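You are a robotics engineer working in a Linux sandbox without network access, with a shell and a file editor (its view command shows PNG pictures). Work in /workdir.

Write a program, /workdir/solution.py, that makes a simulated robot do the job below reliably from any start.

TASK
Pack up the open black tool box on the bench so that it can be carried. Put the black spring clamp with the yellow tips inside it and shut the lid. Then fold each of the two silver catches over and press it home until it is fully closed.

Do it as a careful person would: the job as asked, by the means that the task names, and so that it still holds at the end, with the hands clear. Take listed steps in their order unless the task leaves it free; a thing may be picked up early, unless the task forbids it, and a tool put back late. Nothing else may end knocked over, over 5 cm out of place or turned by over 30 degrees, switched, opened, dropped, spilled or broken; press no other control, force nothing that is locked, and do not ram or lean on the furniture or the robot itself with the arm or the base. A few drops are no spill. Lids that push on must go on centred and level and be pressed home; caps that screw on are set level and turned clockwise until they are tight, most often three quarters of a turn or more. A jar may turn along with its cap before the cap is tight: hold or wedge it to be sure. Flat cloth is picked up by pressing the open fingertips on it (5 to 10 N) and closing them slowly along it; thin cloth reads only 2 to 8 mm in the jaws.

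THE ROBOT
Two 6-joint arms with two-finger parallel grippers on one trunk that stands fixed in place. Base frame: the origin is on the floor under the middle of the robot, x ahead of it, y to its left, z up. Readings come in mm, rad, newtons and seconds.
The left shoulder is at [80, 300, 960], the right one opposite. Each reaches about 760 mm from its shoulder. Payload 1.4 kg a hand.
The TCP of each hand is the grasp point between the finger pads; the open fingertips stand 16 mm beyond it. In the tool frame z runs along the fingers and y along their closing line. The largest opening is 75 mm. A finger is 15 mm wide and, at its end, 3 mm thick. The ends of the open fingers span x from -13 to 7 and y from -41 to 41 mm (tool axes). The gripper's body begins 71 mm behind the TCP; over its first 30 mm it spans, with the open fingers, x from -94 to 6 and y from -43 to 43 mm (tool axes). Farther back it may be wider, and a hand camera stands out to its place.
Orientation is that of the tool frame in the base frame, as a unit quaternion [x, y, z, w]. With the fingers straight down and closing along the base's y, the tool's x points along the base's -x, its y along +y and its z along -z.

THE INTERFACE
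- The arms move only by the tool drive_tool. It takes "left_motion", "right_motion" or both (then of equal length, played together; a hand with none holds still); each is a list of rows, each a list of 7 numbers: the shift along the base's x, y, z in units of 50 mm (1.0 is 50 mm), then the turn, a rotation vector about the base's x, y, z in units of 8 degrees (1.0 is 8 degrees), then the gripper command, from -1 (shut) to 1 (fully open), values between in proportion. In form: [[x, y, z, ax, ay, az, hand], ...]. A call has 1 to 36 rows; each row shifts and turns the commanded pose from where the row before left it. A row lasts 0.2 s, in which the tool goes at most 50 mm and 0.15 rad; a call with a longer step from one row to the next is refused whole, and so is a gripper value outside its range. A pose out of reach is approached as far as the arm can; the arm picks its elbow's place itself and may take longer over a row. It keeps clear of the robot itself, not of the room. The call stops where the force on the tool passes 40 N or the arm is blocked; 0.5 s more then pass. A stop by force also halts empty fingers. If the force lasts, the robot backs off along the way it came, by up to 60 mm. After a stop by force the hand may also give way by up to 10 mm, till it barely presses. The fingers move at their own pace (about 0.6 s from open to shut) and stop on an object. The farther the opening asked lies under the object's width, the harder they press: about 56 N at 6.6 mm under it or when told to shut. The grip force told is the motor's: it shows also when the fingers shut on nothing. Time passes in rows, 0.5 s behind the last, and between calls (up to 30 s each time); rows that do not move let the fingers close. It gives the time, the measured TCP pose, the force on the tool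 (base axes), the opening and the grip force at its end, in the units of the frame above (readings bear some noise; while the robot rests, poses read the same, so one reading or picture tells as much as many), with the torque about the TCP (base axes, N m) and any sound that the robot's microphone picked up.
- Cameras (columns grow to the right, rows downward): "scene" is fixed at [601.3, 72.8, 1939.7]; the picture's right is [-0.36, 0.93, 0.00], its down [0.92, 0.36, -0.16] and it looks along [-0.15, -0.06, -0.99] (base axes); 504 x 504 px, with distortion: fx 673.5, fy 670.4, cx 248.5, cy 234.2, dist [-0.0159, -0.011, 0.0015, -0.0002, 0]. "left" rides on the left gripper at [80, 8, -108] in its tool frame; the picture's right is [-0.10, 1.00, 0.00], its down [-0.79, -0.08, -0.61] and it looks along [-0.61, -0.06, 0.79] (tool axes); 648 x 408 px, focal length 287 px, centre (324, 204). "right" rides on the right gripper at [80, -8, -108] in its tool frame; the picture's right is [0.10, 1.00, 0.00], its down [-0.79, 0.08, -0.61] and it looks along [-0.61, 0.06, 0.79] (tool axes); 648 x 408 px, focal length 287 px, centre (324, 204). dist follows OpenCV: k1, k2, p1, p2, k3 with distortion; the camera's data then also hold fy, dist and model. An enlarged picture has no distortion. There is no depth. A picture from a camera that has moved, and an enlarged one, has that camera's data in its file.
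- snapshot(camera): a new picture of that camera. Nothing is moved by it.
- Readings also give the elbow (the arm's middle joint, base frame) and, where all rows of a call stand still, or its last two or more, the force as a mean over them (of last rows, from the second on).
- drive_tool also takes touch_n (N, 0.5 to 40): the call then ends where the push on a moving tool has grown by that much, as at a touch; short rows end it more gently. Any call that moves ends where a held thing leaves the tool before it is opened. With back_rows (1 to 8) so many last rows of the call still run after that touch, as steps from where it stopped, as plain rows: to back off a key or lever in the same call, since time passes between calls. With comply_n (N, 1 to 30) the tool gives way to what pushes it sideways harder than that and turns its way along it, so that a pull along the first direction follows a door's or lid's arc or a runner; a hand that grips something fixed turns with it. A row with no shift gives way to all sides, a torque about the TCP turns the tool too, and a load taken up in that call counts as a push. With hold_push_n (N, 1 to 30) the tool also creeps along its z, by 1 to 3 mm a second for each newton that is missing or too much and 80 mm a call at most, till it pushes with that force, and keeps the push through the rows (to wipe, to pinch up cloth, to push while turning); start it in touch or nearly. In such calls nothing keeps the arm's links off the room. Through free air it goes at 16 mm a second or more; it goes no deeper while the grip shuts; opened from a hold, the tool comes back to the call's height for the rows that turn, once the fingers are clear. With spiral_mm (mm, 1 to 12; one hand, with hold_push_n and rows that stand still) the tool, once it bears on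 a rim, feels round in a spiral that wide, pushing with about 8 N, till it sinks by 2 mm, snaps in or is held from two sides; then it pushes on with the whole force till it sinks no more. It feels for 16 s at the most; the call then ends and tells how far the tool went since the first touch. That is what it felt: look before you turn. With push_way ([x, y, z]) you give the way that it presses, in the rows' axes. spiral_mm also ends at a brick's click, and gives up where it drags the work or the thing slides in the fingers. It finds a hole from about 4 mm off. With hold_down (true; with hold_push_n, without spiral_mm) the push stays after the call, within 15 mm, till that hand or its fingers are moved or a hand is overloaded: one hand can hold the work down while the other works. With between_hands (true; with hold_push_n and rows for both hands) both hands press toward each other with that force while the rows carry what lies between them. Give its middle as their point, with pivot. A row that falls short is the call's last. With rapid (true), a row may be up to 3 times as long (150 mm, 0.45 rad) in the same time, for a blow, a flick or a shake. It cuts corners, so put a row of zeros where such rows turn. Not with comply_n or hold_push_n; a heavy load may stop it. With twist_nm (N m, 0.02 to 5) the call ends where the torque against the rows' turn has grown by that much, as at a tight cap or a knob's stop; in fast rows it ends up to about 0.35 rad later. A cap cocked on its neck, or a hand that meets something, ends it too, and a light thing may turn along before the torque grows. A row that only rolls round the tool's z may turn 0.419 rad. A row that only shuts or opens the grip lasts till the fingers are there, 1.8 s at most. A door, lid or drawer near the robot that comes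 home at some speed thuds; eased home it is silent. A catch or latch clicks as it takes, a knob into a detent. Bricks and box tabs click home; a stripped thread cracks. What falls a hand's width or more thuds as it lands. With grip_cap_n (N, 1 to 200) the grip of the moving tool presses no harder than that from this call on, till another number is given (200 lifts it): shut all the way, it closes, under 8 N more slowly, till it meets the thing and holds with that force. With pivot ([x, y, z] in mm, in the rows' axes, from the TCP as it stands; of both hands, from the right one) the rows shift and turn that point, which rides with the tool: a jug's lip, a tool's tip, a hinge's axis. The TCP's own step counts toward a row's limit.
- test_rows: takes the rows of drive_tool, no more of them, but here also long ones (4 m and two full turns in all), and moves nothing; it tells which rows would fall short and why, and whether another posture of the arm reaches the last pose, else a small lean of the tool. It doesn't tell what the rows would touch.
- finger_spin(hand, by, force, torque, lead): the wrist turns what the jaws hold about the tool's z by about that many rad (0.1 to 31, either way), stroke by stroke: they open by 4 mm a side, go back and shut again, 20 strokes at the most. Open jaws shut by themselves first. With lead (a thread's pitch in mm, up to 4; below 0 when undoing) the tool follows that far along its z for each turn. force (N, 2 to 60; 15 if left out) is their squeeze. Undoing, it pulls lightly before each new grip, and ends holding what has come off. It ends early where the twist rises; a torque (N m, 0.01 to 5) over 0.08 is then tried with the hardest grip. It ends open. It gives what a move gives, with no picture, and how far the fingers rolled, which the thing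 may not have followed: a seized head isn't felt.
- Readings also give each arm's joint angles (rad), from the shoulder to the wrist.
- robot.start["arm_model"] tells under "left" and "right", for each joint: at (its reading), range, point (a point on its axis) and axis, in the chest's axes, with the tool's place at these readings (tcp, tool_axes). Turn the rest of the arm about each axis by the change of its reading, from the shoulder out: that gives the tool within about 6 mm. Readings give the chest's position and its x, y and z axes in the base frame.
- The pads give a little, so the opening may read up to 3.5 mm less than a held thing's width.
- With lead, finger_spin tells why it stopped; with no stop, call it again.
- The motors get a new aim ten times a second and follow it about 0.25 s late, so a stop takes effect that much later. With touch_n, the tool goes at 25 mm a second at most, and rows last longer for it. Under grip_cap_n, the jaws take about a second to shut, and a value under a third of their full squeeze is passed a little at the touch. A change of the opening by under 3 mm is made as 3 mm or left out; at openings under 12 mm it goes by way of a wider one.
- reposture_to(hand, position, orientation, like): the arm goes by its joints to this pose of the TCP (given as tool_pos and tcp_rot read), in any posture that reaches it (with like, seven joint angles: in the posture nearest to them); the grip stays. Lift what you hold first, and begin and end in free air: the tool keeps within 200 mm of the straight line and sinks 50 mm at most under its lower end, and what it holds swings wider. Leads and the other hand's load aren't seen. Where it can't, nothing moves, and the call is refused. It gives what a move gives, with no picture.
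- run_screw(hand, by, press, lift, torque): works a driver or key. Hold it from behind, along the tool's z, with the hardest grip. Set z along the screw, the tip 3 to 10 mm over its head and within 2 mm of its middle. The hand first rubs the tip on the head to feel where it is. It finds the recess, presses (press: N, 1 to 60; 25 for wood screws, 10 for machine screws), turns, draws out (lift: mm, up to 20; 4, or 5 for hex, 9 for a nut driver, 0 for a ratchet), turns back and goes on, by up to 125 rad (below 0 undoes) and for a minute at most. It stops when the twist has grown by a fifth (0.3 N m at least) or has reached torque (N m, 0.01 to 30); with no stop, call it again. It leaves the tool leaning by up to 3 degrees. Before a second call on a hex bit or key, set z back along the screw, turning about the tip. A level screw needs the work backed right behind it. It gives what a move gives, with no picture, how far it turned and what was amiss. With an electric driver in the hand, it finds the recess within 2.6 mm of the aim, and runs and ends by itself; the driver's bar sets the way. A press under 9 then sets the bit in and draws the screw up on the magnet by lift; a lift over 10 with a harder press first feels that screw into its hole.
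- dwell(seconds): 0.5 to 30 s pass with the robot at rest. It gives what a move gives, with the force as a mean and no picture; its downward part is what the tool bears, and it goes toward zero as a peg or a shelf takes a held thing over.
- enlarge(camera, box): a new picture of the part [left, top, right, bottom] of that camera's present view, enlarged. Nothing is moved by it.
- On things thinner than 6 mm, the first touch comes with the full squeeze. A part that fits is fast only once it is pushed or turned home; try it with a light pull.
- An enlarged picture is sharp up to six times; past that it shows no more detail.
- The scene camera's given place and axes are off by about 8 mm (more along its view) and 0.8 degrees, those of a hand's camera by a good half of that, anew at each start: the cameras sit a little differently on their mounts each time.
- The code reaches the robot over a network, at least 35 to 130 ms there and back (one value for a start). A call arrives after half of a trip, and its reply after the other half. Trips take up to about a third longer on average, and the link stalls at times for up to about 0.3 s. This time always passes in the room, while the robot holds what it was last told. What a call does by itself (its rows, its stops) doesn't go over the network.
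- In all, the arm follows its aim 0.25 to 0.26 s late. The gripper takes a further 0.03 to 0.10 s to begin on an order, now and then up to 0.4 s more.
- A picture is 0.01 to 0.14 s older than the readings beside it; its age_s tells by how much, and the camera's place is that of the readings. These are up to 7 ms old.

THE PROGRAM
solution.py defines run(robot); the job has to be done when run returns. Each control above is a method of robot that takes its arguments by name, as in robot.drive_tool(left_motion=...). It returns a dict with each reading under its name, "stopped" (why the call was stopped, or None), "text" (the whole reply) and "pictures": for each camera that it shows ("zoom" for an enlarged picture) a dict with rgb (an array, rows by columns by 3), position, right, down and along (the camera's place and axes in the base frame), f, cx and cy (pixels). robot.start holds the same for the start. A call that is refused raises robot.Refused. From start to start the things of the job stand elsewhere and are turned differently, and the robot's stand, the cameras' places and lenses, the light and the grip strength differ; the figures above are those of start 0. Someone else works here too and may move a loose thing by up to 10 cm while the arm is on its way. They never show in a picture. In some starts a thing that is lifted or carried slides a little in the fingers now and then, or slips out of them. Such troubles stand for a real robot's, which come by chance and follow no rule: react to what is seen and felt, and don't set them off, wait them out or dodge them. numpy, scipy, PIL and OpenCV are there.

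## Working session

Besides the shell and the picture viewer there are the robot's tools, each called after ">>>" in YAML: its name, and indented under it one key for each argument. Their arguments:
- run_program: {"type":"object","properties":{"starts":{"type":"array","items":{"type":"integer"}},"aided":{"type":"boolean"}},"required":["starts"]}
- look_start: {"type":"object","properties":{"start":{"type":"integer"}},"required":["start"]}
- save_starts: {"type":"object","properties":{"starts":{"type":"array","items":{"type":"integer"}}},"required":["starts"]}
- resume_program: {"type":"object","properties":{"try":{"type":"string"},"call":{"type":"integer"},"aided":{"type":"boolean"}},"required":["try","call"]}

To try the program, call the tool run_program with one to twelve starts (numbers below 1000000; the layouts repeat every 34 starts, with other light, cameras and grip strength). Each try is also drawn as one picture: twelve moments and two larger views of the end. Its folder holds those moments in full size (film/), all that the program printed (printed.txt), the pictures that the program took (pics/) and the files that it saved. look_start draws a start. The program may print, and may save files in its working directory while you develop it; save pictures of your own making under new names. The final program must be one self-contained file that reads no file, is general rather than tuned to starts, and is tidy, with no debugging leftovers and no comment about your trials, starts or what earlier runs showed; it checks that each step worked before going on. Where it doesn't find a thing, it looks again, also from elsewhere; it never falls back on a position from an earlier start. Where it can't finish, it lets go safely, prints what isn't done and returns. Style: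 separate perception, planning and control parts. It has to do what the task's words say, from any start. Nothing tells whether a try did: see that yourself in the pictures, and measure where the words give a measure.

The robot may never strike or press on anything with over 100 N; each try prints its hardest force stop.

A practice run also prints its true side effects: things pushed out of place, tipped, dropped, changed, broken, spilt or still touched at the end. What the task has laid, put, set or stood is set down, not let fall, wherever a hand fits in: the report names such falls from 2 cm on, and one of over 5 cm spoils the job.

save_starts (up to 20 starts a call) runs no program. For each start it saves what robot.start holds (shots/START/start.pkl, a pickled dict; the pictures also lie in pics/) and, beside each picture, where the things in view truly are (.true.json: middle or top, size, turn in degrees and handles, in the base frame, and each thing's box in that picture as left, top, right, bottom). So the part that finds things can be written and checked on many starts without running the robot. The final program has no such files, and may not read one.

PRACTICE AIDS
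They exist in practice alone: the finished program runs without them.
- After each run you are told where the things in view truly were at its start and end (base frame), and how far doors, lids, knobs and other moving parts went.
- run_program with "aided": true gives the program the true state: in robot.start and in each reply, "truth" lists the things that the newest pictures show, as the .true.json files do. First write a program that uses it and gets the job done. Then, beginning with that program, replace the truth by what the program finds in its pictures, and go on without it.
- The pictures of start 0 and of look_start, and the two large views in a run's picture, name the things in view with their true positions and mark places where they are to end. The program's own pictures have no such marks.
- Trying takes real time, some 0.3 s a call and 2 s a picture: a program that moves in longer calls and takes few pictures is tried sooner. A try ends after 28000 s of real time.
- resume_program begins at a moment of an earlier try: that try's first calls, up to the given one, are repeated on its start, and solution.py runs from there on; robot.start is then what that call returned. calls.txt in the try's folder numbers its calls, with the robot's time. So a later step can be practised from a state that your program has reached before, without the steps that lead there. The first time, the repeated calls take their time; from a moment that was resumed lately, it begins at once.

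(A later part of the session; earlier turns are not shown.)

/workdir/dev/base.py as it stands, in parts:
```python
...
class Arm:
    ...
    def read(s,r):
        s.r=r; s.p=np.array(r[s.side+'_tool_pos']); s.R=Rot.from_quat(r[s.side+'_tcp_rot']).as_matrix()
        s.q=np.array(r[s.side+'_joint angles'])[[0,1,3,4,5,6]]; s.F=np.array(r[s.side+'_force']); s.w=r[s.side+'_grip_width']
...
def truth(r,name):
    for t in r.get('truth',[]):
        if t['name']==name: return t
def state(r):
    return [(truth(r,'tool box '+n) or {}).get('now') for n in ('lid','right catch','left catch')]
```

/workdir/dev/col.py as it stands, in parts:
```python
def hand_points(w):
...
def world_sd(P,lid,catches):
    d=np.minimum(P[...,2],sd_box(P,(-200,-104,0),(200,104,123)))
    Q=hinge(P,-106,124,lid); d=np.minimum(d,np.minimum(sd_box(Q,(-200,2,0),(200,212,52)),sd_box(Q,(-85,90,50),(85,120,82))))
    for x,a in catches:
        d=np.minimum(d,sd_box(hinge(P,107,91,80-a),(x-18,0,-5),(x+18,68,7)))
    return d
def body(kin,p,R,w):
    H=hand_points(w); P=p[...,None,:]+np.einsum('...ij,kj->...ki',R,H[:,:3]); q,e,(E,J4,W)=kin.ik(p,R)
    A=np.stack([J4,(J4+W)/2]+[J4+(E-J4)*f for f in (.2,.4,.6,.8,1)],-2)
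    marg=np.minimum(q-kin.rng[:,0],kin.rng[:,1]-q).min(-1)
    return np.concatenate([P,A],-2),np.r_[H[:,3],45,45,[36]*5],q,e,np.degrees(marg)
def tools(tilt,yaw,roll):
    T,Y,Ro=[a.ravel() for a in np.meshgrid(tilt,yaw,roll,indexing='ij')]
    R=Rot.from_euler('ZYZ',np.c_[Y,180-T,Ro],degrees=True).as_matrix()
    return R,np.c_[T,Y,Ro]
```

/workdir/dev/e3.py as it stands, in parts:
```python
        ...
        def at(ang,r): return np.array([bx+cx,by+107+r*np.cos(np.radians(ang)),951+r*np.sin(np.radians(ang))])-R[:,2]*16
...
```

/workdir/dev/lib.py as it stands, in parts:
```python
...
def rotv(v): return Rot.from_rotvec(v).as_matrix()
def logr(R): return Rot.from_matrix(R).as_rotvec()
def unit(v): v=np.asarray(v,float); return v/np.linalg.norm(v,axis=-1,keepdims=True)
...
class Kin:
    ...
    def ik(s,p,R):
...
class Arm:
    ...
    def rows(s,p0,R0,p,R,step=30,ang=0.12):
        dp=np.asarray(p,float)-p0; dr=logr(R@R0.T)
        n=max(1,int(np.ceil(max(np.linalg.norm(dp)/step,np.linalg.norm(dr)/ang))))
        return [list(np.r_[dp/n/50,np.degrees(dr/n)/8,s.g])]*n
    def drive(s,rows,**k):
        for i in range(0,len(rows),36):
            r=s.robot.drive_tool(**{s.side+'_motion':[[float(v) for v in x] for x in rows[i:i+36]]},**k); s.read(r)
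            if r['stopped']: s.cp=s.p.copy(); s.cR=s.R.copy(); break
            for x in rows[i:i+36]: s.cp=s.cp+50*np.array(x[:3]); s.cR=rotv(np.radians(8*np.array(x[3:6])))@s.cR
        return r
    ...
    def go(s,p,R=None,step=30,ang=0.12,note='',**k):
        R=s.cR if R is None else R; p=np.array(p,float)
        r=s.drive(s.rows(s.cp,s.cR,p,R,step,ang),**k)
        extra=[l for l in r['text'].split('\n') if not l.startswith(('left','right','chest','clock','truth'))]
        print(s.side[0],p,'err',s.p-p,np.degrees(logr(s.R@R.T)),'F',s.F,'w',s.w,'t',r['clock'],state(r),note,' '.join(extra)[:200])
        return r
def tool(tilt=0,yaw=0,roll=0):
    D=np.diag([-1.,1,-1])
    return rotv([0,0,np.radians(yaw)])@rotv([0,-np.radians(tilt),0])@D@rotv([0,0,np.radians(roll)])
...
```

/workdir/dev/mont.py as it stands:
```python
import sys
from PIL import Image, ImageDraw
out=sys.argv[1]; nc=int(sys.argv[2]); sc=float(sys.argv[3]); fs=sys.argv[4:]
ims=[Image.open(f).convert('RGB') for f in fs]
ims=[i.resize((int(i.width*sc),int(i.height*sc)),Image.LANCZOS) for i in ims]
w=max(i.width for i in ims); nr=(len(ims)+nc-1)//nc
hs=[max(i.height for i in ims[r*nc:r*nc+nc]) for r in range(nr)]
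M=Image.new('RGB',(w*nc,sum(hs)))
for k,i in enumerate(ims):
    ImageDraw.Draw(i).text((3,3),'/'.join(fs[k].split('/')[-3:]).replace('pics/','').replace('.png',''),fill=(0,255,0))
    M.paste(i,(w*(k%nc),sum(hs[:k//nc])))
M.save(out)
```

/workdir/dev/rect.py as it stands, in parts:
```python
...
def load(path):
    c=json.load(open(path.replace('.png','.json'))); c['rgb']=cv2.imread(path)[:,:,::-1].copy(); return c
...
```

>>> resume_program:
  try: "runs/005_start0"
  call: 25
  aided: true

```text
start 0: the program ran to its end; ended at 71 s after 58 calls; force stops 0; side effects: none; picture: runs/006_start0/film.png
truly, at the start (base frame, mm): spring clamp middle [617.0, 238.0, 873.0], turned -115.0 degrees; tool box middle [570.0, 15.0, 921.0], turned 180.0 degrees; tool box lid middle [570.0, -159.0, 1079.0], turned to 105.0 degrees (shut 0.0, open 105.0); tool box left catch middle [682.0, 155.0, 939.0], turned to 100.0 degrees (shut 0.0, open 100.0); tool box right catch middle [458.0, 155.0, 939.0], turned to 100.0 degrees (shut 0.0, open 100.0); a tuning peg middle [483.0, -315.0, 939.0], turned to -0.0 degrees (shut -180.0, open 180.0); microfibre cloth middle [415.0, -457.0, 863.0], its own corners [[487.0, -537.0, 863.0], [494.0, -390.0, 866.0], [347.0, -380.0, 866.0], [340.0, -527.0, 864.0]], 100% lying open; low e tuning peg middle [483.0, -365.0, 939.0], turned to -180.0 degrees (shut -180.0, open 180.0); b tuning peg middle [597.0, -315.0, 939.0], turned to -90.0 degrees (shut -180.0, open 180.0); top e tuning peg middle [597.0, -365.0, 939.0], turned to 0.0 degrees (shut -180.0, open 180.0); cork neck rest middle [540.0, -530.0, 893.0], turned 90.0 degrees; marker pen middle [730.0, 200.0, 869.0], turned 90.0 degrees
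truly, at the end (base frame, mm): spring clamp middle [617.0, 238.0, 873.0], turned -115.0 degrees; tool box middle [572.0, 9.0, 922.0], turned -179.0 degrees; tool box lid middle [572.0, 12.0, 1026.0], turned to -0.0 degrees (shut 0.0, open 105.0); tool box left catch middle [681.0, 126.0, 986.0], turned to 3.8 degrees (shut 0.0, open 100.0); tool box right catch middle [457.0, 121.0, 986.0], turned to 3.8 degrees (shut 0.0, open 100.0); marker pen middle [730.0, 200.0, 869.0], turned 90.0 degrees; cd mailer middle [870.0, 140.0, 875.0], turned 94.0 degrees; d tuning peg middle [483.0, -265.0, 939.0], turned to 90.0 degrees (shut -180.0, open 180.0); a tuning peg middle [483.0, -315.0, 939.0], turned to -0.0 degrees (shut -180.0, open 180.0); g tuning peg middle [597.0, -265.0, 939.0], turned to 0.0 degrees (shut -180.0, open 180.0); low e tuning peg middle [483.0, -365.0, 939.0], turned to -180.0 degrees (shut -180.0, open 180.0); b tuning peg middle [597.0, -315.0, 939.0], turned to -90.0 degrees (shut -180.0, open 180.0); label printer plug middle [700.0, -130.0, 872.0], turned 90.0 degrees; top e tuning peg middle [597.0, -365.0, 939.0], turned to 0.0 degrees (shut -180.0, open 180.0)
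truly, parts that move: tool box lid turns from 0 (shut) to 105 (open) degrees: 105 at the start, -0 to 105 on the way, -0 at the end; tool box left catch turns from 0 (shut) to 100 (open) degrees: 100 at the start, 3.7 to 100 on the way, 3.8 at the end; tool box right catch turns from 0 (shut) to 100 (open) degrees: 100 at the start, 3.2 to 100 on the way, 3.8 at the end; a tuning peg turns from -180 (shut) to 180 (open) degrees: -0 at the start, -0 to -0 on the way, -0 at the end; low e tuning peg turns from -180 (shut) to 180 (open) degrees: -180 at the start, -180 to -180 on the way, -180 at the end; b tuning peg turns from -180 (shut) to 180 (open) degrees: -90 at the start, -90 to -90 on the way, -90 at the end; top e tuning peg turns from -180 (shut) to 180 (open) degrees: 0 at the start, 0 to 0 on the way, 0 at the end; d tuning peg turns from -180 (shut) to 180 (open) degrees: 90 at the start, 90 to 90 on the way, 90 at the end
 -0.7 -2.4] w 0.0 t 54.8 [-0.0, 3.7, 97.1] [572.0, 9.0, 922.0] 
l [672.7 183.9 953.4] err [-14.2  -1.9 -20.7] [ 0.6  2.  -1.2] F [ 0.2 -0.3 -3.7] w 0.0 t 55.8 [-0.0, 3.8, 87.9] [572.0, 9.0, 922.0] 
l [672.7 183.3 966.4] err [-14.6  -1.  -21.5] [ 0.5  2.4 -1.1] F [ 1.4 -0.8 -3.8] w 0.0 t 56.7 [-0.0, 3.8, 76.8] [572.0, 9.0, 922.0] 
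l [672.7 179.4 978.9] err [-13.7   1.3 -19.7] [ 0.6  2.  -1.2] F [-0.7  0.5 -3. ] w 0.0 t 57.7 [-0.0, 3.8, 63.8] [572.0, 9.0, 922.0] 
l [672.7 184.1 957.8] err [-11.6  -1.2  -5.5] [ 0.6  0.5 -1.1] F [8.4 0.2 0.5] w 0.0 t 58.9 [-0.0, 3.8, 63.6]  
l [672.7 179.4 978.9] err [-12.1   1.  -16.9] [ 0.5  1.  -1.3] F [-0.1  0.2 -3.5] w 0.0 t 60.0 [-0.0, 3.8, 60.7]  
l [672.7 172.4 989.9] err [-11.8   3.6 -16.1] [ 0.5  1.2 -1.3] F [ 0.   0.7 -2.3] w 0.0 t 61.1 [-0.0, 3.8, 48.8] [572.0, 9.0, 922.0] 
l [672.7 166.2 996.1] err [-10.8   4.3 -14.9] [ 0.5  0.8 -1.4] F [-8.5 -0.4 -4.5] w 0.0 t 61.9 [-0.0, 3.8, 39.1] [572.0, 9.0, 922.0] 
l [ 672.7  159.1 1001.1] err [-11.2   3.6 -15.6] [ 0.5  0.8 -1.4] F [ 1.   0.2 -2.8] w 0.0 t 62.7 [-0.0, 3.8, 31.4] [572.0, 9.0, 922.0] 
l [ 672.7  154.4 1003.4] err [-10.8   2.9 -14.6] [ 0.5  0.7 -1.3] F [ 1.   1.2 -1.7] w 0.0 t 63.5 [-0.0, 3.8, 25.3] [572.0, 9.0, 922.0] 
l [ 672.7  149.6 1005.3] err [-10.8   3.3 -14.2] [ 0.5  0.7 -1.4] F [-2.   0.7 -3.6] w 0.0 t 64.2 [-0.0, 3.8, 19.0] [572.0, 9.0, 922.0] 
l [ 672.7  144.5 1006.7] err [-11.6   2.3 -15.5] [ 0.5  1.1 -1.5] F [ 2.2  0.3 -1.3] w 0.0 t 65.0 [-0.0, 3.8, 10.3] [572.0, 9.0, 922.0] 
l [ 672.7  139.3 1007.5] err [-11.3   3.6 -12.9] [ 0.6  0.8 -1.5] F [-1.   1.6 -1.4] w 0.0 t 65.7 [-0.0, 3.8, 3.7] [572.0, 9.0, 922.0] 
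l [ 672.7  134.1 1007.8] err [-10.5   8.6 -13.5] [ 0.7  1.  -0.9] F [ 4.8  2.3 -1.5] w 0.0 t 66.5 [-0.0, 3.8, 3.7] [572.0, 9.0, 922.0] 
l [ 672.7  128.9 1007.5] err [ -8.1  13.3 -14.5] [1.3 1.1 0.1] F [ 2.1  3.1 -0.8] w 0.0 t 67.3 [-0.0, 3.8, 3.7] [572.0, 9.0, 922.0] 
l [ 672.7  123.7 1006.7] err [ -5.7  18.1 -13.7] [1.7 0.8 0.8] F [5.7 4.  0.5] w 0.0 t 68.0 [-0.0, 3.8, 3.7] [572.0, 9.0, 922.0] 
l [ 672.7  192.  1026.7] err [-11.1  -2.7   5. ] [ 0.6 -1.  -1.3] F [-14.9  -2.1  -3.8] w 0.0 t 69.6 [-0.0, 3.8, 3.8]  
l [ 672.7  264.  1032.8] err [-13.  -12.    4.7] [ 0.8 -1.1 -0.7] F [-3.3 -0.4  1.4] w 0.0 t 70.8 [-0.0, 3.8, 3.8]  
{'name': 'tool box left catch', 'centre': [681.0, 126.0, 986.0], 'handles': [[681.0, 134.0, 1008.0]], 'moves': 'turns', 'axis': [-1.0, -0.02, 0.0], 'pivot': [681.0, 117.0, 951.0], 'now': 3.8, 'shut_open': [0.0, 100.0]}
```

```bash
cd /workdir; head -30 runs/006_start0/printed.txt; P=runs/006_start0/pics; python3 dev/mont.py pics/m.png 3 0.8 $(ls $P/*left.png | tail -10 | head -9)
```

```text
l [ 400.  320. 1000.] err [-0.3 -0.8 -1. ] [0.2 0.3 0.5] F [ 3.8 -0.5  3. ] w 74.9 t 23.6 [-0.0, 100.0, 100.0]  
l [ 454.4  277.3 1010.3] err [-2.5 -1.1  0.5] [ 0.7  0.  -0.1] F [-9.  -5.  -3.3] w 0.0 t 27.0 [-0.0, 100.0, 100.0]  
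l [454.4 231.5 914.6] err [ 1.6  1.8 -0.2] [ 0.2 -0.1  0.1] F [4.1 2.4 0.9] w 0.0 t 28.5 [-0.0, 100.0, 100.0]  
l [454.4 172.5 918.9] err [ 0.7  7.7 -2.7] [0.3 1.  0.9] F [ 7.3  5.2 -0.7] w 0.0 t 29.9 [-0.0, 100.0, 100.0]  
l [454.4 177.3 930.3] err [  0.7   4.3 -12.1] [0.8 0.8 0.7] F [-0.7 -0.5 -4.4] w 0.0 t 30.9 [-0.0, 98.0, 100.0] [570.0, 15.0, 922.0] 
l [454.4 183.4 941.9] err [  1.2   3.1 -10.7] [1.  0.7 0.5] F [-3.  -1.8 -2.5] w 0.0 t 31.9 [-0.0, 85.5, 100.0] [570.0, 15.0, 922.0] 
l [454.4 186.2 954.6] err [  1.3   2.  -11. ] [1.1 0.7 0.4] F [-1.  -0.7 -2.5] w 0.0 t 32.8 [-0.0, 73.9, 100.0] [570.0, 15.0, 922.0] 
l [454.4 185.6 967.7] err [  0.3   1.8 -11.4] [1.1 1.  0.3] F [ 0.3 -0.7 -4.1] w 0.0 t 33.8 [-0.0, 63.5, 100.0] [570.0, 15.0, 922.0] 
l [454.4 181.7 980.1] err [ -0.    3.9 -11. ] [1.1 1.1 0.5] F [-0.5  0.5 -2.8] w 0.0 t 34.8 [-0.0, 53.7, 100.0] [570.0, 15.0, 922.0] 
l [454.4 186.4 959. ] err [0.9 0.9 2.9] [ 0.7 -0.3  0.3] F [1.5 0.5 1.9] w 0.0 t 35.9 [-0.0, 53.6, 100.0]  
l [454.4 181.7 980.1] err [ -0.2   2.6 -10.7] [0.4 0.9 0.3] F [-2.9 -0.9 -3.3] w 0.0 t 37.1 [-0.0, 52.0, 100.0]  
l [454.4 174.7 991.1] err [ 0.6  2.8 -8.8] [0.2 1.1 0.3] F [-1.2  1.3 -2.9] w 0.0 t 38.1 [-0.0, 38.2, 100.0] [570.0, 15.0, 922.0] 
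l [454.4 168.5 997.3] err [ 0.1  2.7 -7.5] [0.1 1.1 0.2] F [-2.   2.1 -1.9] w 0.0 t 38.9 [-0.0, 28.8, 100.0] [570.0, 15.0, 922.0] 
l [ 454.4  161.4 1002.3] err [-0.5  2.5 -7.6] [-0.   1.2  0.2] F [-0.1  1.1 -2.5] w 0.0 t 39.6 [-0.0, 19.9, 100.0] [570.0, 15.0, 922.0] 
l [ 454.4  156.7 1004.7] err [-0.9  2.3 -7.3] [-0.   1.2  0.2] F [-1.2  0.5 -1.9] w 0.0 t 40.4 [-0.0, 14.4, 100.0] [570.0, 15.0, 922.0] 
l [ 454.4  151.8 1006.6] err [-1.5  1.2 -6.4] [-0.1  1.2 -0. ] F [-0.8  1.  -1.2] w 0.0 t 41.2 [-0.0, 3.8, 100.0] [570.0, 15.0, 922.0] 
l [ 454.4  146.8 1007.9] err [-1.2  2.1 -6.8] [-0.2  1.6  0.1] F [ 1.1  1.7 -1. ] w 0.0 t 41.9 [-0.0, 3.7, 100.0] [570.0, 15.0, 922.0] 
l [ 454.4  141.6 1008.7] err [-1.2  6.3 -7.8] [0.5 2.3 0.8] F [ 1.9  3.5 -0.6] w 0.0 t 42.7 [-0.0, 3.5, 100.0] [570.0, 15.0, 922.0] 
l [ 454.4  136.4 1009. ] err [-0.8 10.3 -8.4] [1.2 2.5 1.3] F [3.8 5.5 1.4] w 0.0 t 43.4 [-0.0, 3.3, 100.0] [570.0, 15.0, 922.0] 
l [ 454.4  131.2 1008.7] err [-0.5 11.1 -9.1] [1.7 2.4 1.5] F [2.9 4.9 0.8] w 0.0 t 44.2 [-0.0, 3.3, 100.0] [570.0, 15.0, 922.0] 
l [ 454.4  126.  1007.9] err [-0.5 11.2 -9.5] [1.8 2.4 1.6] F [3.8 5.1 1.5] w 0.0 t 45.0 [-0.0, 3.2, 100.0] [571.0, 12.0, 922.0] 
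l [ 454.4  194.2 1027.9] err [-2.8 -0.3  0.1] [ 0.6 -0.1  0.2] F [-1.6 -2.5  0.3] w 0.0 t 46.5 [-0.0, 3.7, 100.0]  
l [ 454.4  266.3 1034. ] err [-2.6 -1.3 -0.3] [0.8 0.1 0.1] F [-6.8 -4.7 -2.5] w 0.0 t 47.8 [-0.0, 3.7, 100.0]  
l [ 672.7  275.1 1009.1] err [-12.1  -0.4  12.5] [ 0.6 -2.2 -1.6] F [-4.7  0.4  1.4] w 0.0 t 50.0 [-0.0, 3.7, 100.0]  
l [672.7 229.3 913.4] err [-10.8   0.8   7.7] [ 0.4 -1.4 -1.8] F [4.8 1.3 0.1] w 0.0 t 51.4 [-0.0, 3.7, 100.0]  
l [672.7 170.2 917.6] err [-12.9   0.5  -8.3] [ 0.2  0.5 -1.8] F [10.6  1.2 -2.2] w 0.0 t 52.8 [-0.0, 3.7, 100.0]  
l [672.7 175.1 929.1] err [-13.8  -2.1 -14. ] [ 0.3  0.8 -1.6] F [-0.5  0.4 -2.7] w 0.0 t 53.9 [-0.0, 3.7, 100.0] [572.0, 9.0, 922.0] 
l [672.7 181.1 940.7] err [-14.2  -3.2 -18.2] [ 0.5  1.6 -1.4] F [-0.9 -0.7 -2.4] w 0.0 t 54.8 [-0.0, 3.7, 97.1] [572.0, 9.0, 922.0] 
l [672.7 183.9 953.4] err [-14.2  -1.9 -20.7] [ 0.6  2.  -1.2] F [ 0.2 -0.3 -3.7] w 0.0 t 55.8 [-0.0, 3.8, 87.9] [572.0, 9.0, 922.0] 
l [672.7 183.3 966.4] err [-14.6  -1.  -21.5] [ 0.5  2.4 -1.1] F [ 1.4 -0.8 -3.8] w 0.0 t 56.7 [-0.0, 3.8, 76.8] [572.0, 9.0, 922.0] 
```

View /workdir/pics/m.png

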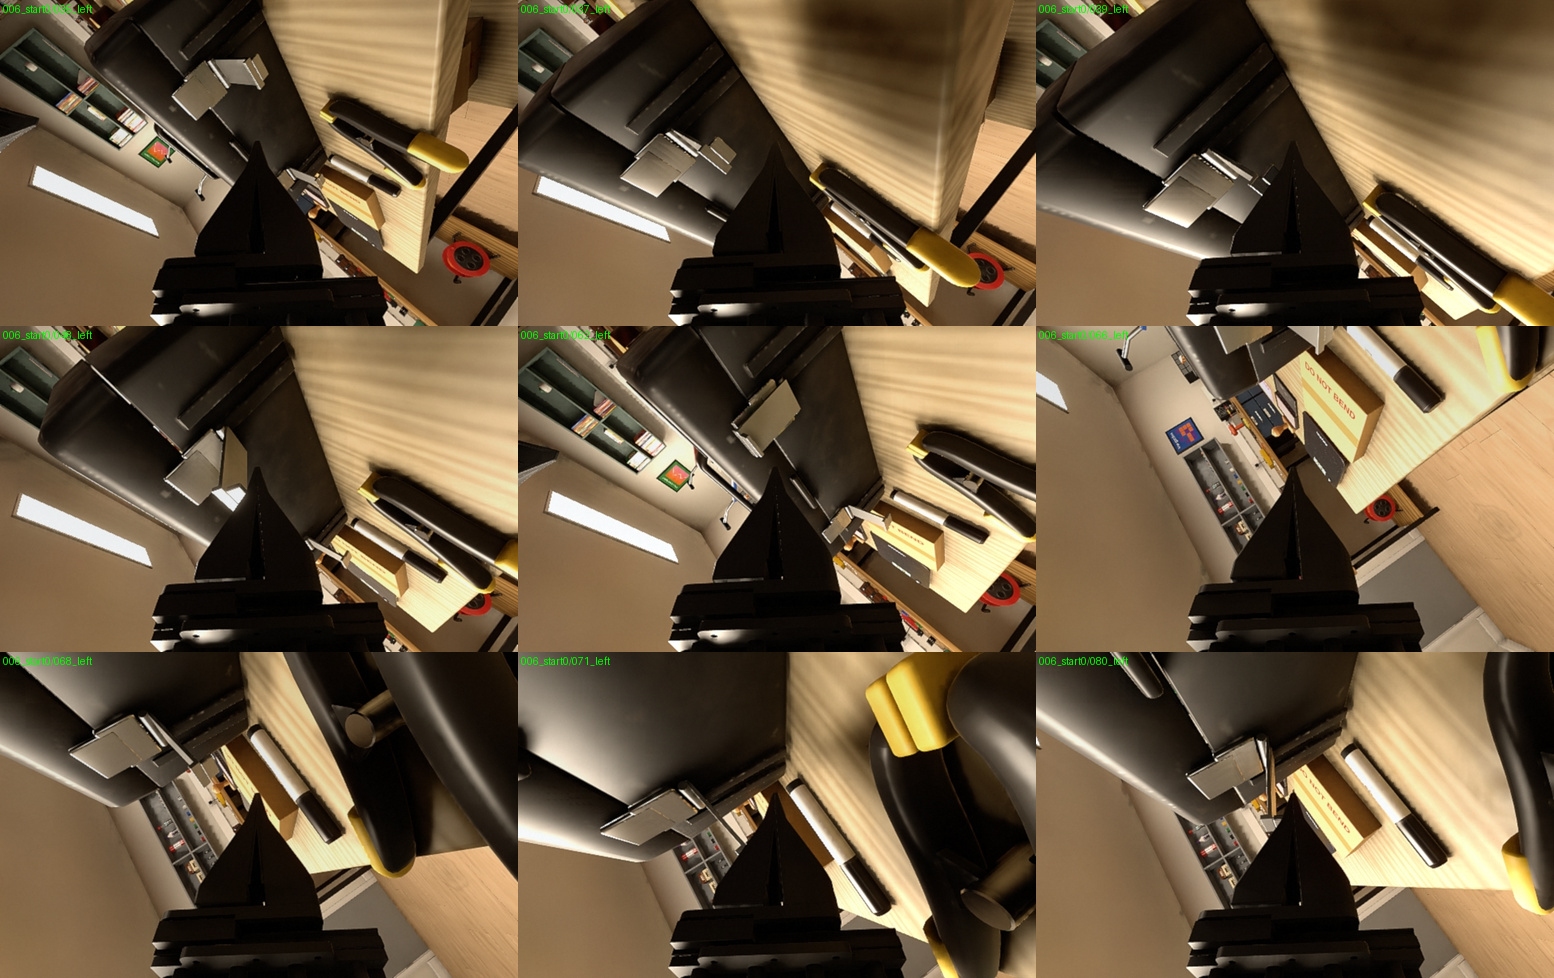

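```bash
cd /workdir/dev
cat >> base.py <<'E'
class FK:
    J=[0,1,3,4,5,6]
    def __init__(s,start,side):
        m=start['arm_model'][side]; c=np.array(start['chest position'])
        s.at=np.array(m['at'])[s.J]; s.pt=np.array(m['point'])[s.J]+c; s.ax=unit(np.array(m['axis'])[s.J])
        s.tcp=np.array(m['tcp'])+c; s.R=Rot.from_matrix(np.array(m['tool_axes']).T).as_matrix()
    def __call__(s,q):
        R=np.eye(3); t=np.zeros(3); P=[];A=[]
        for i in range(6):
            P.append(R@s.pt[i]+t); A.append(R@s.ax[i])
            Ri=rotv(s.ax[i]*(q[i]-s.at[i])); t=t+R@(s.pt[i]-Ri@s.pt[i]); R=R@Ri
        p=R@s.tcp+t; A=np.array(A)
        return p,R@s.R,np.vstack([np.cross(A,p-np.array(P)).T/1000,A.T])
LOG=[]
def jgo(a,p,R,note=''):
    fk=FK(a.robot.start,a.side) if not hasattr(a,'fk') else a.fk
    q0=a.kin.ik(a.cp,a.cR)[0]; q1,e,_=a.kin.ik(np.array(p,float),R)
    assert e>0 and (q1>a.kin.rng[:,0]).all() and (q1<a.kin.rng[:,1]).all(),(p,np.degrees(q1),e)
    n=max(1,int(np.abs(q1-q0).max()/0.06)); rows=[]; pp,RR=a.cp,a.cR
    for i in range(1,n):
        p2,R2,_=fk(q0+(q1-q0)*i/n); rows+=a.rows(pp,RR,p2,R2,45,.14); pp,RR=p2,R2
    if rows: a.drive(rows)
    r=a.go(p,R,note=note); log(a); return r
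def log(a):
    r=a.drive([[0,0,0,0,0,0,a.g]]*3)
    LOG.append((a.side,a.cp.copy(),a.cR.copy(),{k:v for k,v in r.items() if k!='pictures'})); pickle.dump(LOG,open('log.pkl','wb'))
def settle(a,p,R,n=4,tol=2):
    for _ in range(n):
        e=np.array(p)-a.p
        if np.linalg.norm(e)<tol: break
        a.drive(a.rows(a.cp,a.cR,a.cp+e,R@a.R.T@a.cR))
    print(' settled',a.p-p,np.degrees(logr(a.R@R.T)))
E
cat base.py col.py > lib.py; cat > t.py <<'E'
from lib import *
st=pickle.load(open('../shots/0/start.pkl','rb'));k=Kin(st,'right')
R,A=tools(np.arange(30,101,5),np.arange(10,100,5),np.arange(-180,180,15))
for bx,by in [(520,15),(520,-85),(570,15),(620,15),(620,-85)]:
  for cx in (-112,112):
    best=np.full(len(R),99.); reach=np.full(len(R),99.)
    for y in (-150,-104,-70):
        tip=np.array([bx+cx,by+y,1008])
        p=tip-R[:,:,2]*16; P,rad,q,e,m=body(k,p,R,0)
        d=np.minimum(world_sd(P-[bx,by,860],0,[]),P[...,2]-965)-rad
        loc=np.r_[hand_points(0)[:,2],[-300]*7]
        if y<-100: best=np.minimum(best,(d+np.where(loc>-10,15,0)).min(-1))
        reach=np.minimum(reach,np.minimum(e,m))
    sc=np.where((best>12)&(reach>5),R[:,1,2],-1); i=np.argsort(-sc)[:3]
    print(bx,by,cx,[(tuple(A[j].tolist()),round(best[j]),round(reach[j])) for j in i],(sc>0).sum())
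E
python3 t.py
```

```text
520 15 -112 [((80, 90, 75), 13, 8), ((80, 90, 90), 13, 8), ((80, 85, 90), 13, 8)] 157
520 15 112 [((80, 75, -75), 12, 11), ((80, 75, 75), 13, 9), ((80, 75, 90), 13, 10)] 27
520 -85 -112 [((80, 75, 75), 13, 7), ((80, 75, 90), 13, 8), ((75, 75, 60), 13, 13)] 87
520 -85 112 [((75, 65, 60), 12, 11), ((70, 60, 45), 12, 22), ((65, 60, 45), 12, 6)] 13
570 15 -112 [((80, 90, 75), 13, 8), ((80, 90, 90), 13, 8), ((80, 85, 90), 13, 8)] 143
570 15 112 [((80, 75, -75), 12, 11), ((65, 45, 30), 12, 15), ((100, 95, -180), -150, -143)] 2
620 15 -112 [((80, 85, 90), 13, 8), ((80, 85, 75), 13, 8), ((80, 80, 75), 13, 11)] 114
620 15 112 [((30, 10, -180), -3, -71), ((30, 10, -165), -13, -75), ((30, 10, -150), -13, -82)] 0
620 -85 -112 [((80, 75, 75), 13, 8), ((80, 75, 90), 13, 8), ((75, 75, 60), 13, 13)] 67
620 -85 112 [((30, 10, -180), -3, -61), ((30, 10, -165), -13, -51), ((30, 10, -150), -13, -51)] 0
```

```bash
cd /workdir/dev; cat > e4.py <<'E'
def run(robot):
    L=Arm(robot,'left'); A=Arm(robot,'right'); L.g=A.g=-1
    bx,by,_=truth(robot.start,'tool box')['centre']
    jgo(A,[380,-230,1130],tool(65,50,0))
    for cx,RL,RR in ((-115,tool(65,-80,-70),tool(70,75,70)),(109,tool(70,-50,-75),tool(70,52,45))):
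        bx,by,_=truth(L.r,'tool box')['centre']
        pl=np.array([bx+cx,by+122,1003])-RL[:,2]*16; pr=np.array([bx+cx-5,by-108,1010])-RR[:,2]*16
        jgo(L,pl+[0,60,30],RL); jgo(A,pr+[-10,-50,40],RR)
        jgo(L,pl+[0,12,0],RL); settle(L,pl+[0,12,0],RL); log(L)
        jgo(A,pr+[0,-12,0],RR); settle(A,pr+[0,-12,0],RR); log(A)
        robot.snapshot(camera='left'); robot.snapshot(camera='right')
        for i in range(16):
            r=robot.drive_tool(left_motion=[[0,-.1,0,0,0,0,-1]]+[[0,0,0,0,0,0,-1]]*3,right_motion=[[0,.1,0,0,0,0,-1]]+[[0,0,0,0,0,0,-1]]*3)
            L.read(r); A.read(r); L.cp[1]-=5; A.cp[1]+=5
            for a in (L,A): LOG.append((a.side,a.cp.copy(),a.cR.copy(),{k:v for k,v in r.items() if k!='pictures'}))
            print(i,'L',L.p-pl,L.F,'R',A.p-pr,A.F,state(r),truth(r,'tool box')['centre'],r['stopped'],'click' in r['text'])
            if 'click' in r['text'] or r['stopped']: break
        robot.snapshot(camera='left'); robot.snapshot(camera='scene')
        n=i+3
        r=robot.drive_tool(left_motion=[[0,.1,0,0,0,0,-1]]*n,right_motion=[[0,-.1,0,0,0,0,-1]]*n); L.read(r); A.read(r); L.cp[1]+=5*n; A.cp[1]-=5*n
        jgo(L,pl+[0,60,30],RL); jgo(A,pr+[-10,-50,40],RR)
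        robot.snapshot(camera='left')
E
cat base.py e4.py > ../solution.py
```

```text
(no output)
```

>>> resume_program:
  try: "runs/006_start0"
  call: 83
  aided: true

```text
start 0: the program ran to its end; ended at 185 s after 96 calls; force stops 0; side effects: none; picture: runs/007_start0/film.png
truly, at the start (base frame, mm): spring clamp middle [617.0, 238.0, 873.0], turned -115.0 degrees; tool box middle [570.0, 15.0, 921.0], turned 180.0 degrees; tool box lid middle [570.0, -159.0, 1079.0], turned to 105.0 degrees (shut 0.0, open 105.0); tool box left catch middle [682.0, 155.0, 939.0], turned to 100.0 degrees (shut 0.0, open 100.0); tool box right catch middle [458.0, 155.0, 939.0], turned to 100.0 degrees (shut 0.0, open 100.0); a tuning peg middle [483.0, -315.0, 939.0], turned to -0.0 degrees (shut -180.0, open 180.0); microfibre cloth middle [415.0, -457.0, 863.0], its own corners [[487.0, -537.0, 863.0], [494.0, -390.0, 866.0], [347.0, -380.0, 866.0], [340.0, -527.0, 864.0]], 100% lying open; low e tuning peg middle [483.0, -365.0, 939.0], turned to -180.0 degrees (shut -180.0, open 180.0); b tuning peg middle [597.0, -315.0, 939.0], turned to -90.0 degrees (shut -180.0, open 180.0); top e tuning peg middle [597.0, -365.0, 939.0], turned to 0.0 degrees (shut -180.0, open 180.0); cork neck rest middle [540.0, -530.0, 893.0], turned 90.0 degrees; marker pen middle [730.0, 200.0, 869.0], turned 90.0 degrees
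truly, at the end (base frame, mm): spring clamp middle [617.0, 238.0, 873.0], turned -115.0 degrees; tool box middle [552.0, 21.0, 922.0], turned -178.0 degrees; tool box lid middle [552.0, 24.0, 1026.0], turned to -0.0 degrees (shut 0.0, open 105.0); tool box left catch middle [660.0, 140.0, 986.0], turned to 3.8 degrees (shut 0.0, open 100.0); tool box right catch middle [437.0, 132.0, 986.0], turned to 3.8 degrees (shut 0.0, open 100.0); g tuning peg middle [597.0, -265.0, 939.0], turned to 0.0 degrees (shut -180.0, open 180.0); label printer plug middle [700.0, -130.0, 872.0], turned 90.0 degrees; marker pen middle [730.0, 200.0, 869.0], turned 90.0 degrees; d tuning peg middle [483.0, -265.0, 939.0], turned to 90.0 degrees (shut -180.0, open 180.0); label printer cord middle [804.0, -164.0, 869.0]; a tuning peg middle [483.0, -315.0, 939.0], turned to -0.0 degrees (shut -180.0, open 180.0); cd mailer middle [870.0, 140.0, 875.0], turned 94.0 degrees; label printer lid middle [931.0, -230.0, 948.0], turned to -0.0 degrees (shut 0.0, open 95.0); label printer middle [995.0, -230.0, 901.0], turned 90.0 degrees; label printer text dial middle [1005.0, -235.0, 952.0], turned to 0.0 degrees (shut 0.0, open 110.0); label printer print key middle [1025.0, -178.0, 947.0], slid to -0.0 (shut 0.0, open 3.0)
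truly, parts that move: tool box lid turns from 0 (shut) to 105 (open) degrees: 105 at the start, -0 to 105 on the way, -0 at the end; tool box left catch turns from 0 (shut) to 100 (open) degrees: 100 at the start, 2.9 to 100 on the way, 3.8 at the end; tool box right catch turns from 0 (shut) to 100 (open) degrees: 100 at the start, 2.8 to 100 on the way, 3.8 at the end; a tuning peg turns from -180 (shut) to 180 (open) degrees: -0 at the start, -0 to -0 on the way, -0 at the end; low e tuning peg turns from -180 (shut) to 180 (open) degrees: -180 at the start, -180 to -180 on the way, -180 at the end; b tuning peg turns from -180 (shut) to 180 (open) degrees: -90 at the start, -90 to -90 on the way, -90 at the end; top e tuning peg turns from -180 (shut) to 180 (open) degrees: 0 at the start, 0 to 0 on the way, 0 at the end; d tuning peg turns from -180 (shut) to 180 (open) degrees: 90 at the start, 90 to 90 on the way, 90 at the end
] err [-1.1  3.1 -8.6] [-0.5  0.7 -0.9] F [5.8 0.5 0.2] w 0.0 t 141.4 [-0.0, 3.8, 3.8]  
 settled [ 0.1  0.2 -1.2] [ 0.1  0.3 -0. ]
r [ 647.7 -109.8 1015.5] err [ 0.4 -1.8  7.9] [-0.2  0.2  0.2] F [-1.1 -0.1  2.2] w 0.0 t 147.6 [-0.0, 3.8, 3.8]  
 settled [ 0.3  0.4 -0.8] [ 0.1  0.2 -0.1]
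0 L [ 0.6 11.1 -1.6] [ 4.3  2.6 -1.6] R [-0.8 -7.7 -0.4] [-0.9  0.2 -1.7] [-0.0, 3.8, 3.7] [553.0, 22.0, 922.0] None False
1 L [ 1.5  9.9 -2.5] [ 5.9  3.2 -1.4] R [-1.9 -1.3  1.5] [-3.1 -0.3 -1.9] [-0.0, 3.8, 3.6] [553.0, 22.0, 922.0] None False
2 L [ 2.3  8.5 -2.8] [ 2.6  3.1 -1.5] R [-2.4  3.6  2.4] [-3.4 -0.8 -3.1] [-0.0, 3.8, 3.5] [553.0, 22.0, 922.0] None False
3 L [ 3.8  5.4 -4.1] [ 3.8  2.8 -1.1] R [-2.7  8.   3. ] [-3.7 -0.3 -0.8] [-0.0, 3.8, 3.5] [553.0, 21.0, 922.0] None False
4 L [ 4.5  3.7 -4.8] [ 7.   4.3 -0.2] R [-0.8  8.1  4. ] [-1.3 -1.8 -1.5] [-0.0, 3.8, 3.5] [554.0, 21.0, 922.0] None False
5 L [ 5.1  1.8 -5.8] [ 5.3  4.9 -0.5] R [1.5 8.7 5.8] [-2.6 -2.4 -0.3] [-0.0, 3.8, 3.4] [554.0, 21.0, 922.0] None False
6 L [ 6.2 -0.  -6.5] [ 3.1  5.5 -2.1] R [3.9 8.7 7.6] [-4.8 -4.4 -0.3] [-0.0, 3.8, 3.3] [554.0, 20.0, 922.0] None False
7 L [ 6.7 -1.5 -7.1] [ 4.5  6.6 -0.1] R [ 7.9  9.2 11.2] [-6.7 -5.3 -1.2] [-0.0, 3.8, 3.3] [554.0, 20.0, 922.0] None False
8 L [ 8.7 -3.3 -8.2] [ 3.5  5.8 -0.2] R [9.5 9.1 9.9] [-6.6 -4.9 -0.8] [-0.0, 3.8, 3.4] [555.0, 19.0, 922.0] None False
9 L [11.7 -3.9 -8.4] [ 3.   6.8 -1.7] R [12.4  9.3  8.7] [-6.3 -7.2 -1.2] [-0.0, 3.8, 3.3] [555.0, 19.0, 922.0] None False
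10 L [13.7 -4.6 -8.9] [ 0.2  8.5 -2.6] R [14.6  9.7  8.4] [-6.  -7.8 -0.7] [-0.0, 3.8, 3.3] [555.0, 19.0, 922.0] None False
11 L [15.4 -5.  -9. ] [ 1.4  8.1 -0.6] R [17.6 10.4  9. ] [-5.2 -9.  -0.1] [-0.0, 3.8, 3.2] [555.0, 19.0, 922.0] None False
12 L [17.5 -5.7 -9.3] [-2.   9.1 -2. ] R [19.9 11.3 10.3] [-6.5 -9.  -0.4] [-0.0, 3.8, 3.2] [555.0, 19.0, 922.0] None False
13 L [19.2 -6.  -9.5] [-1.  10.2 -1.6] R [21.2 11.8 10.3] [ -8. -10.  -1.] [-0.0, 3.8, 3.1] [555.0, 19.0, 922.0] None False
14 L [ 21.5  -7.1 -10.5] [-4.1 10.5 -2.8] R [25.6 12.5 10.8] [ -4.6 -10.    0.7] [-0.0, 3.8, 3.0] [555.0, 19.0, 922.0] None False
15 L [ 22.6  -8.4 -11.8] [-8.3 11.4 -3.7] R [27.4 12.9 10.9] [ -6.5 -11.7   0.7] [-0.0, 3.8, 2.9] [555.0, 19.0, 922.0] None False
l [ 652.3  215.5 1038.5] err [-0.2  0.4 -3.3] [-0.5  0.1 -0.1] F [-1.5 -0.9 -0.7] w 0.0 t 180.9 [-0.0, 3.8, 3.8]  
r [ 637.7 -147.8 1055.5] err [  2.    1.  -13.4] [-0.4  1.5 -0.5] F [ 0.7  1.2 -2. ] w 0.0 t 183.6 [-0.0, 3.8, 3.8]
```

```bash
cd /workdir; head -28 runs/007_start0/printed.txt | cut -c1-170; ls runs/007_start0; P=runs/007_start0/pics; python3 dev/mont.py pics/m.png 3 0.8 $(ls $P/*.png | tail -10 | grep -v scene | head -7)
```

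```text
r [ 380. -230. 1130.] err [ 4.5  0.8 -0.7] [-0.3  0.6 -1. ] F [4.4 0.1 4.2] w 0.0 t 74.1 [-0.0, 3.8, 3.8]  
l [ 454.5  205.3 1039.8] err [  0.5   2.  -11.6] [ 0.5  1.6 -0.2] F [-6.5 -3.4 -3. ] w 0.0 t 79.7 [-0.0, 3.8, 3.8]  
r [ 438.1 -163.5 1055.5] err [ 0.1 -2.7 -2.5] [-1.1  0.2 -0.5] F [-7.3  2.7 -3.2] w 0.0 t 84.6 [-0.0, 3.8, 3.8]  
l [ 454.5  157.3 1009.8] err [  1.    0.1 -10. ] [-0.5  1.6 -0.6] F [6.4 3.4 0.8] w 0.0 t 88.1 [-0.0, 3.8, 3.8]  
 settled [-0.7  0.4  0. ] [-0.  -0.2  0.2]
r [ 448.1 -125.5 1015.5] err [ 0.4 -0.9  3.9] [-0.2 -0.1  0.2] F [ 0.2 -1.1  2. ] w 0.0 t 93.3 [-0.0, 3.8, 3.8]  
 settled [ 0.6 -0.7  0.1] [-0.2 -0.1  0.2]
0 L [-0.7  8.2  0.1] [5.1 2.3 0.3] R [ 0.6 -7.4 -1. ] [ 0.5 -1.7  1.5] [-0.0, 3.8, 3.8] [572.0, 9.0, 922.0] None False
1 L [0.3 3.1 0.1] [4.8 2.8 0.4] R [ 1.3 -2.7 -0.9] [ 0.6 -0.5  1.5] [-0.0, 3.8, 3.8] [572.0, 9.0, 922.0] None False
2 L [ 0.2  0.7 -1.1] [4.9 1.8 1. ] R [ 1.7  2.2 -1.1] [ 1.6 -1.6  0.7] [-0.0, 3.7, 3.8] [572.0, 9.0, 922.0] None False
3 L [ 0.6 -1.  -2. ] [5.2 4.8 0.4] R [ 2.7  4.7 -2.4] [ 2.  -2.6  0.3] [-0.0, 3.5, 3.8] [572.0, 9.0, 922.0] None False
4 L [ 1.  -2.5 -3.5] [3.5 6.1 0. ] R [ 7.2  5.  -4.2] [ 2.1 -5.6  1.6] [-0.0, 3.3, 3.8] [572.0, 9.0, 922.0] None False
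5 L [ 1.4 -4.3 -4.5] [4.1 6.2 0.5] R [ 9.5  5.2 -6.2] [ 1.8 -6.1  1.2] [-0.0, 3.2, 3.8] [572.0, 9.0, 922.0] None False
6 L [ 1.5 -6.  -6. ] [3.1 8.4 0.8] R [12.6  5.7 -7.2] [ 1.  -7.8  1.3] [-0.0, 3.0, 3.8] [572.0, 9.0, 922.0] None False
7 L [ 2.2 -8.  -7.8] [2.3 8.8 0.4] R [16.2  6.3 -7.3] [ 2.2 -9.3  1.7] [-0.0, 2.8, 3.8] [572.0, 9.0, 922.0] None False
8 L [ 10.6  -8.9 -10.7] [ 2.8 10.1  0.6] R [19.7  6.7 -8. ] [  3.9 -11.4   1.8] [-0.0, 3.1, 3.8] [572.0, 9.0, 922.0] None False
9 L [ 13.   -9.5 -12.9] [ 4.  11.2 -0.2] R [23.4  7.2 -8.6] [  3.7 -13.2   2.3] [-0.0, 3.0, 3.8] [572.0, 9.0, 922.0] None False
10 L [ 15.1 -10.  -15.9] [ 3.9 11.9 -0.1] R [26.8  7.7 -8.7] [  2.  -15.    1.2] [-0.0, 3.0, 3.8] [572.0, 9.0, 922.0] None False
11 L [ 15.9 -10.7 -17.3] [ 3.8 14.1  0.6] R [30.9  8.1 -9.4] [  3.3 -16.6   3. ] [-0.0, 2.9, 3.8] [572.0, 9.0, 922.0] None False
12 L [ 18.  -11.3 -19.9] [ 2.6 14.8  0.5] R [ 34.8   8.6 -10.2] [  2.8 -18.2   3.5] [-0.0, 2.9, 3.8] [572.0, 9.0, 922.0] None False
13 L [ 19.7 -11.7 -21.8] [ 3.4 17.4  1.2] R [ 38.3   8.9 -10.6] [  2.1 -19.3   3.1] [-0.0, 2.9, 3.8] [572.0, 9.0, 922.0] None False
14 L [ 25.5 -18.2 -20.5] [ 4.3 15.1  0.6] R [ 39.2  13.1 -10.7] [  1.9 -19.2   1.7] [-0.0, 3.2, 3.8] [570.0, 12.0, 922.0] None False
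15 L [ 25.1 -18.8 -23.6] [ 3.1 15.9 -0.1] R [ 41.7  13.7 -10.7] [  1.8 -21.1   2.9] [-0.0, 3.8, 3.8] [570.0, 12.0, 922.0] None False
l [ 454.5  205.3 1039.8] err [-2.5  0.4 -7.5] [ 0.9  0.7 -0.2] F [-8.3 -5.  -2.6] w 0.0 t 125.0 [-0.0, 3.8, 3.8]  
r [ 438.1 -163.5 1055.5] err [ 0.7  0.8 -9.7] [-0.5  1.6 -0.3] F [ 0.6  0.9 -2.1] w 0.0 t 128.3 [-0.0, 3.8, 3.8]  
l [ 652.3  215.5 1038.5] err [-3.4  2.1 -5.6] [-0.6  0.8 -0.9] F [-8.9 -1.3 -0.6] w 0.0 t 134.2 [-0.0, 3.8, 3.8]  
r [ 637.7 -147.8 1055.5] err [-0.5 -0.7  1.6] [-0.2  0.7  0. ] F [-12.6  -1.   -3.8] w 0.0 t 138.5 [-0.0, 3.8, 3.8]  
l [ 652.3  167.5 1008.5] err [-1.1  3.1 -8.6] [-0.5  0.7 -0.9] F [5.8 0.5 0.2] w 0.0 t 141.4 [-0.0, 3.8, 3.8]  
calls.txt
film
film.png
log.pkl
pics
printed.txt
solution.py
```

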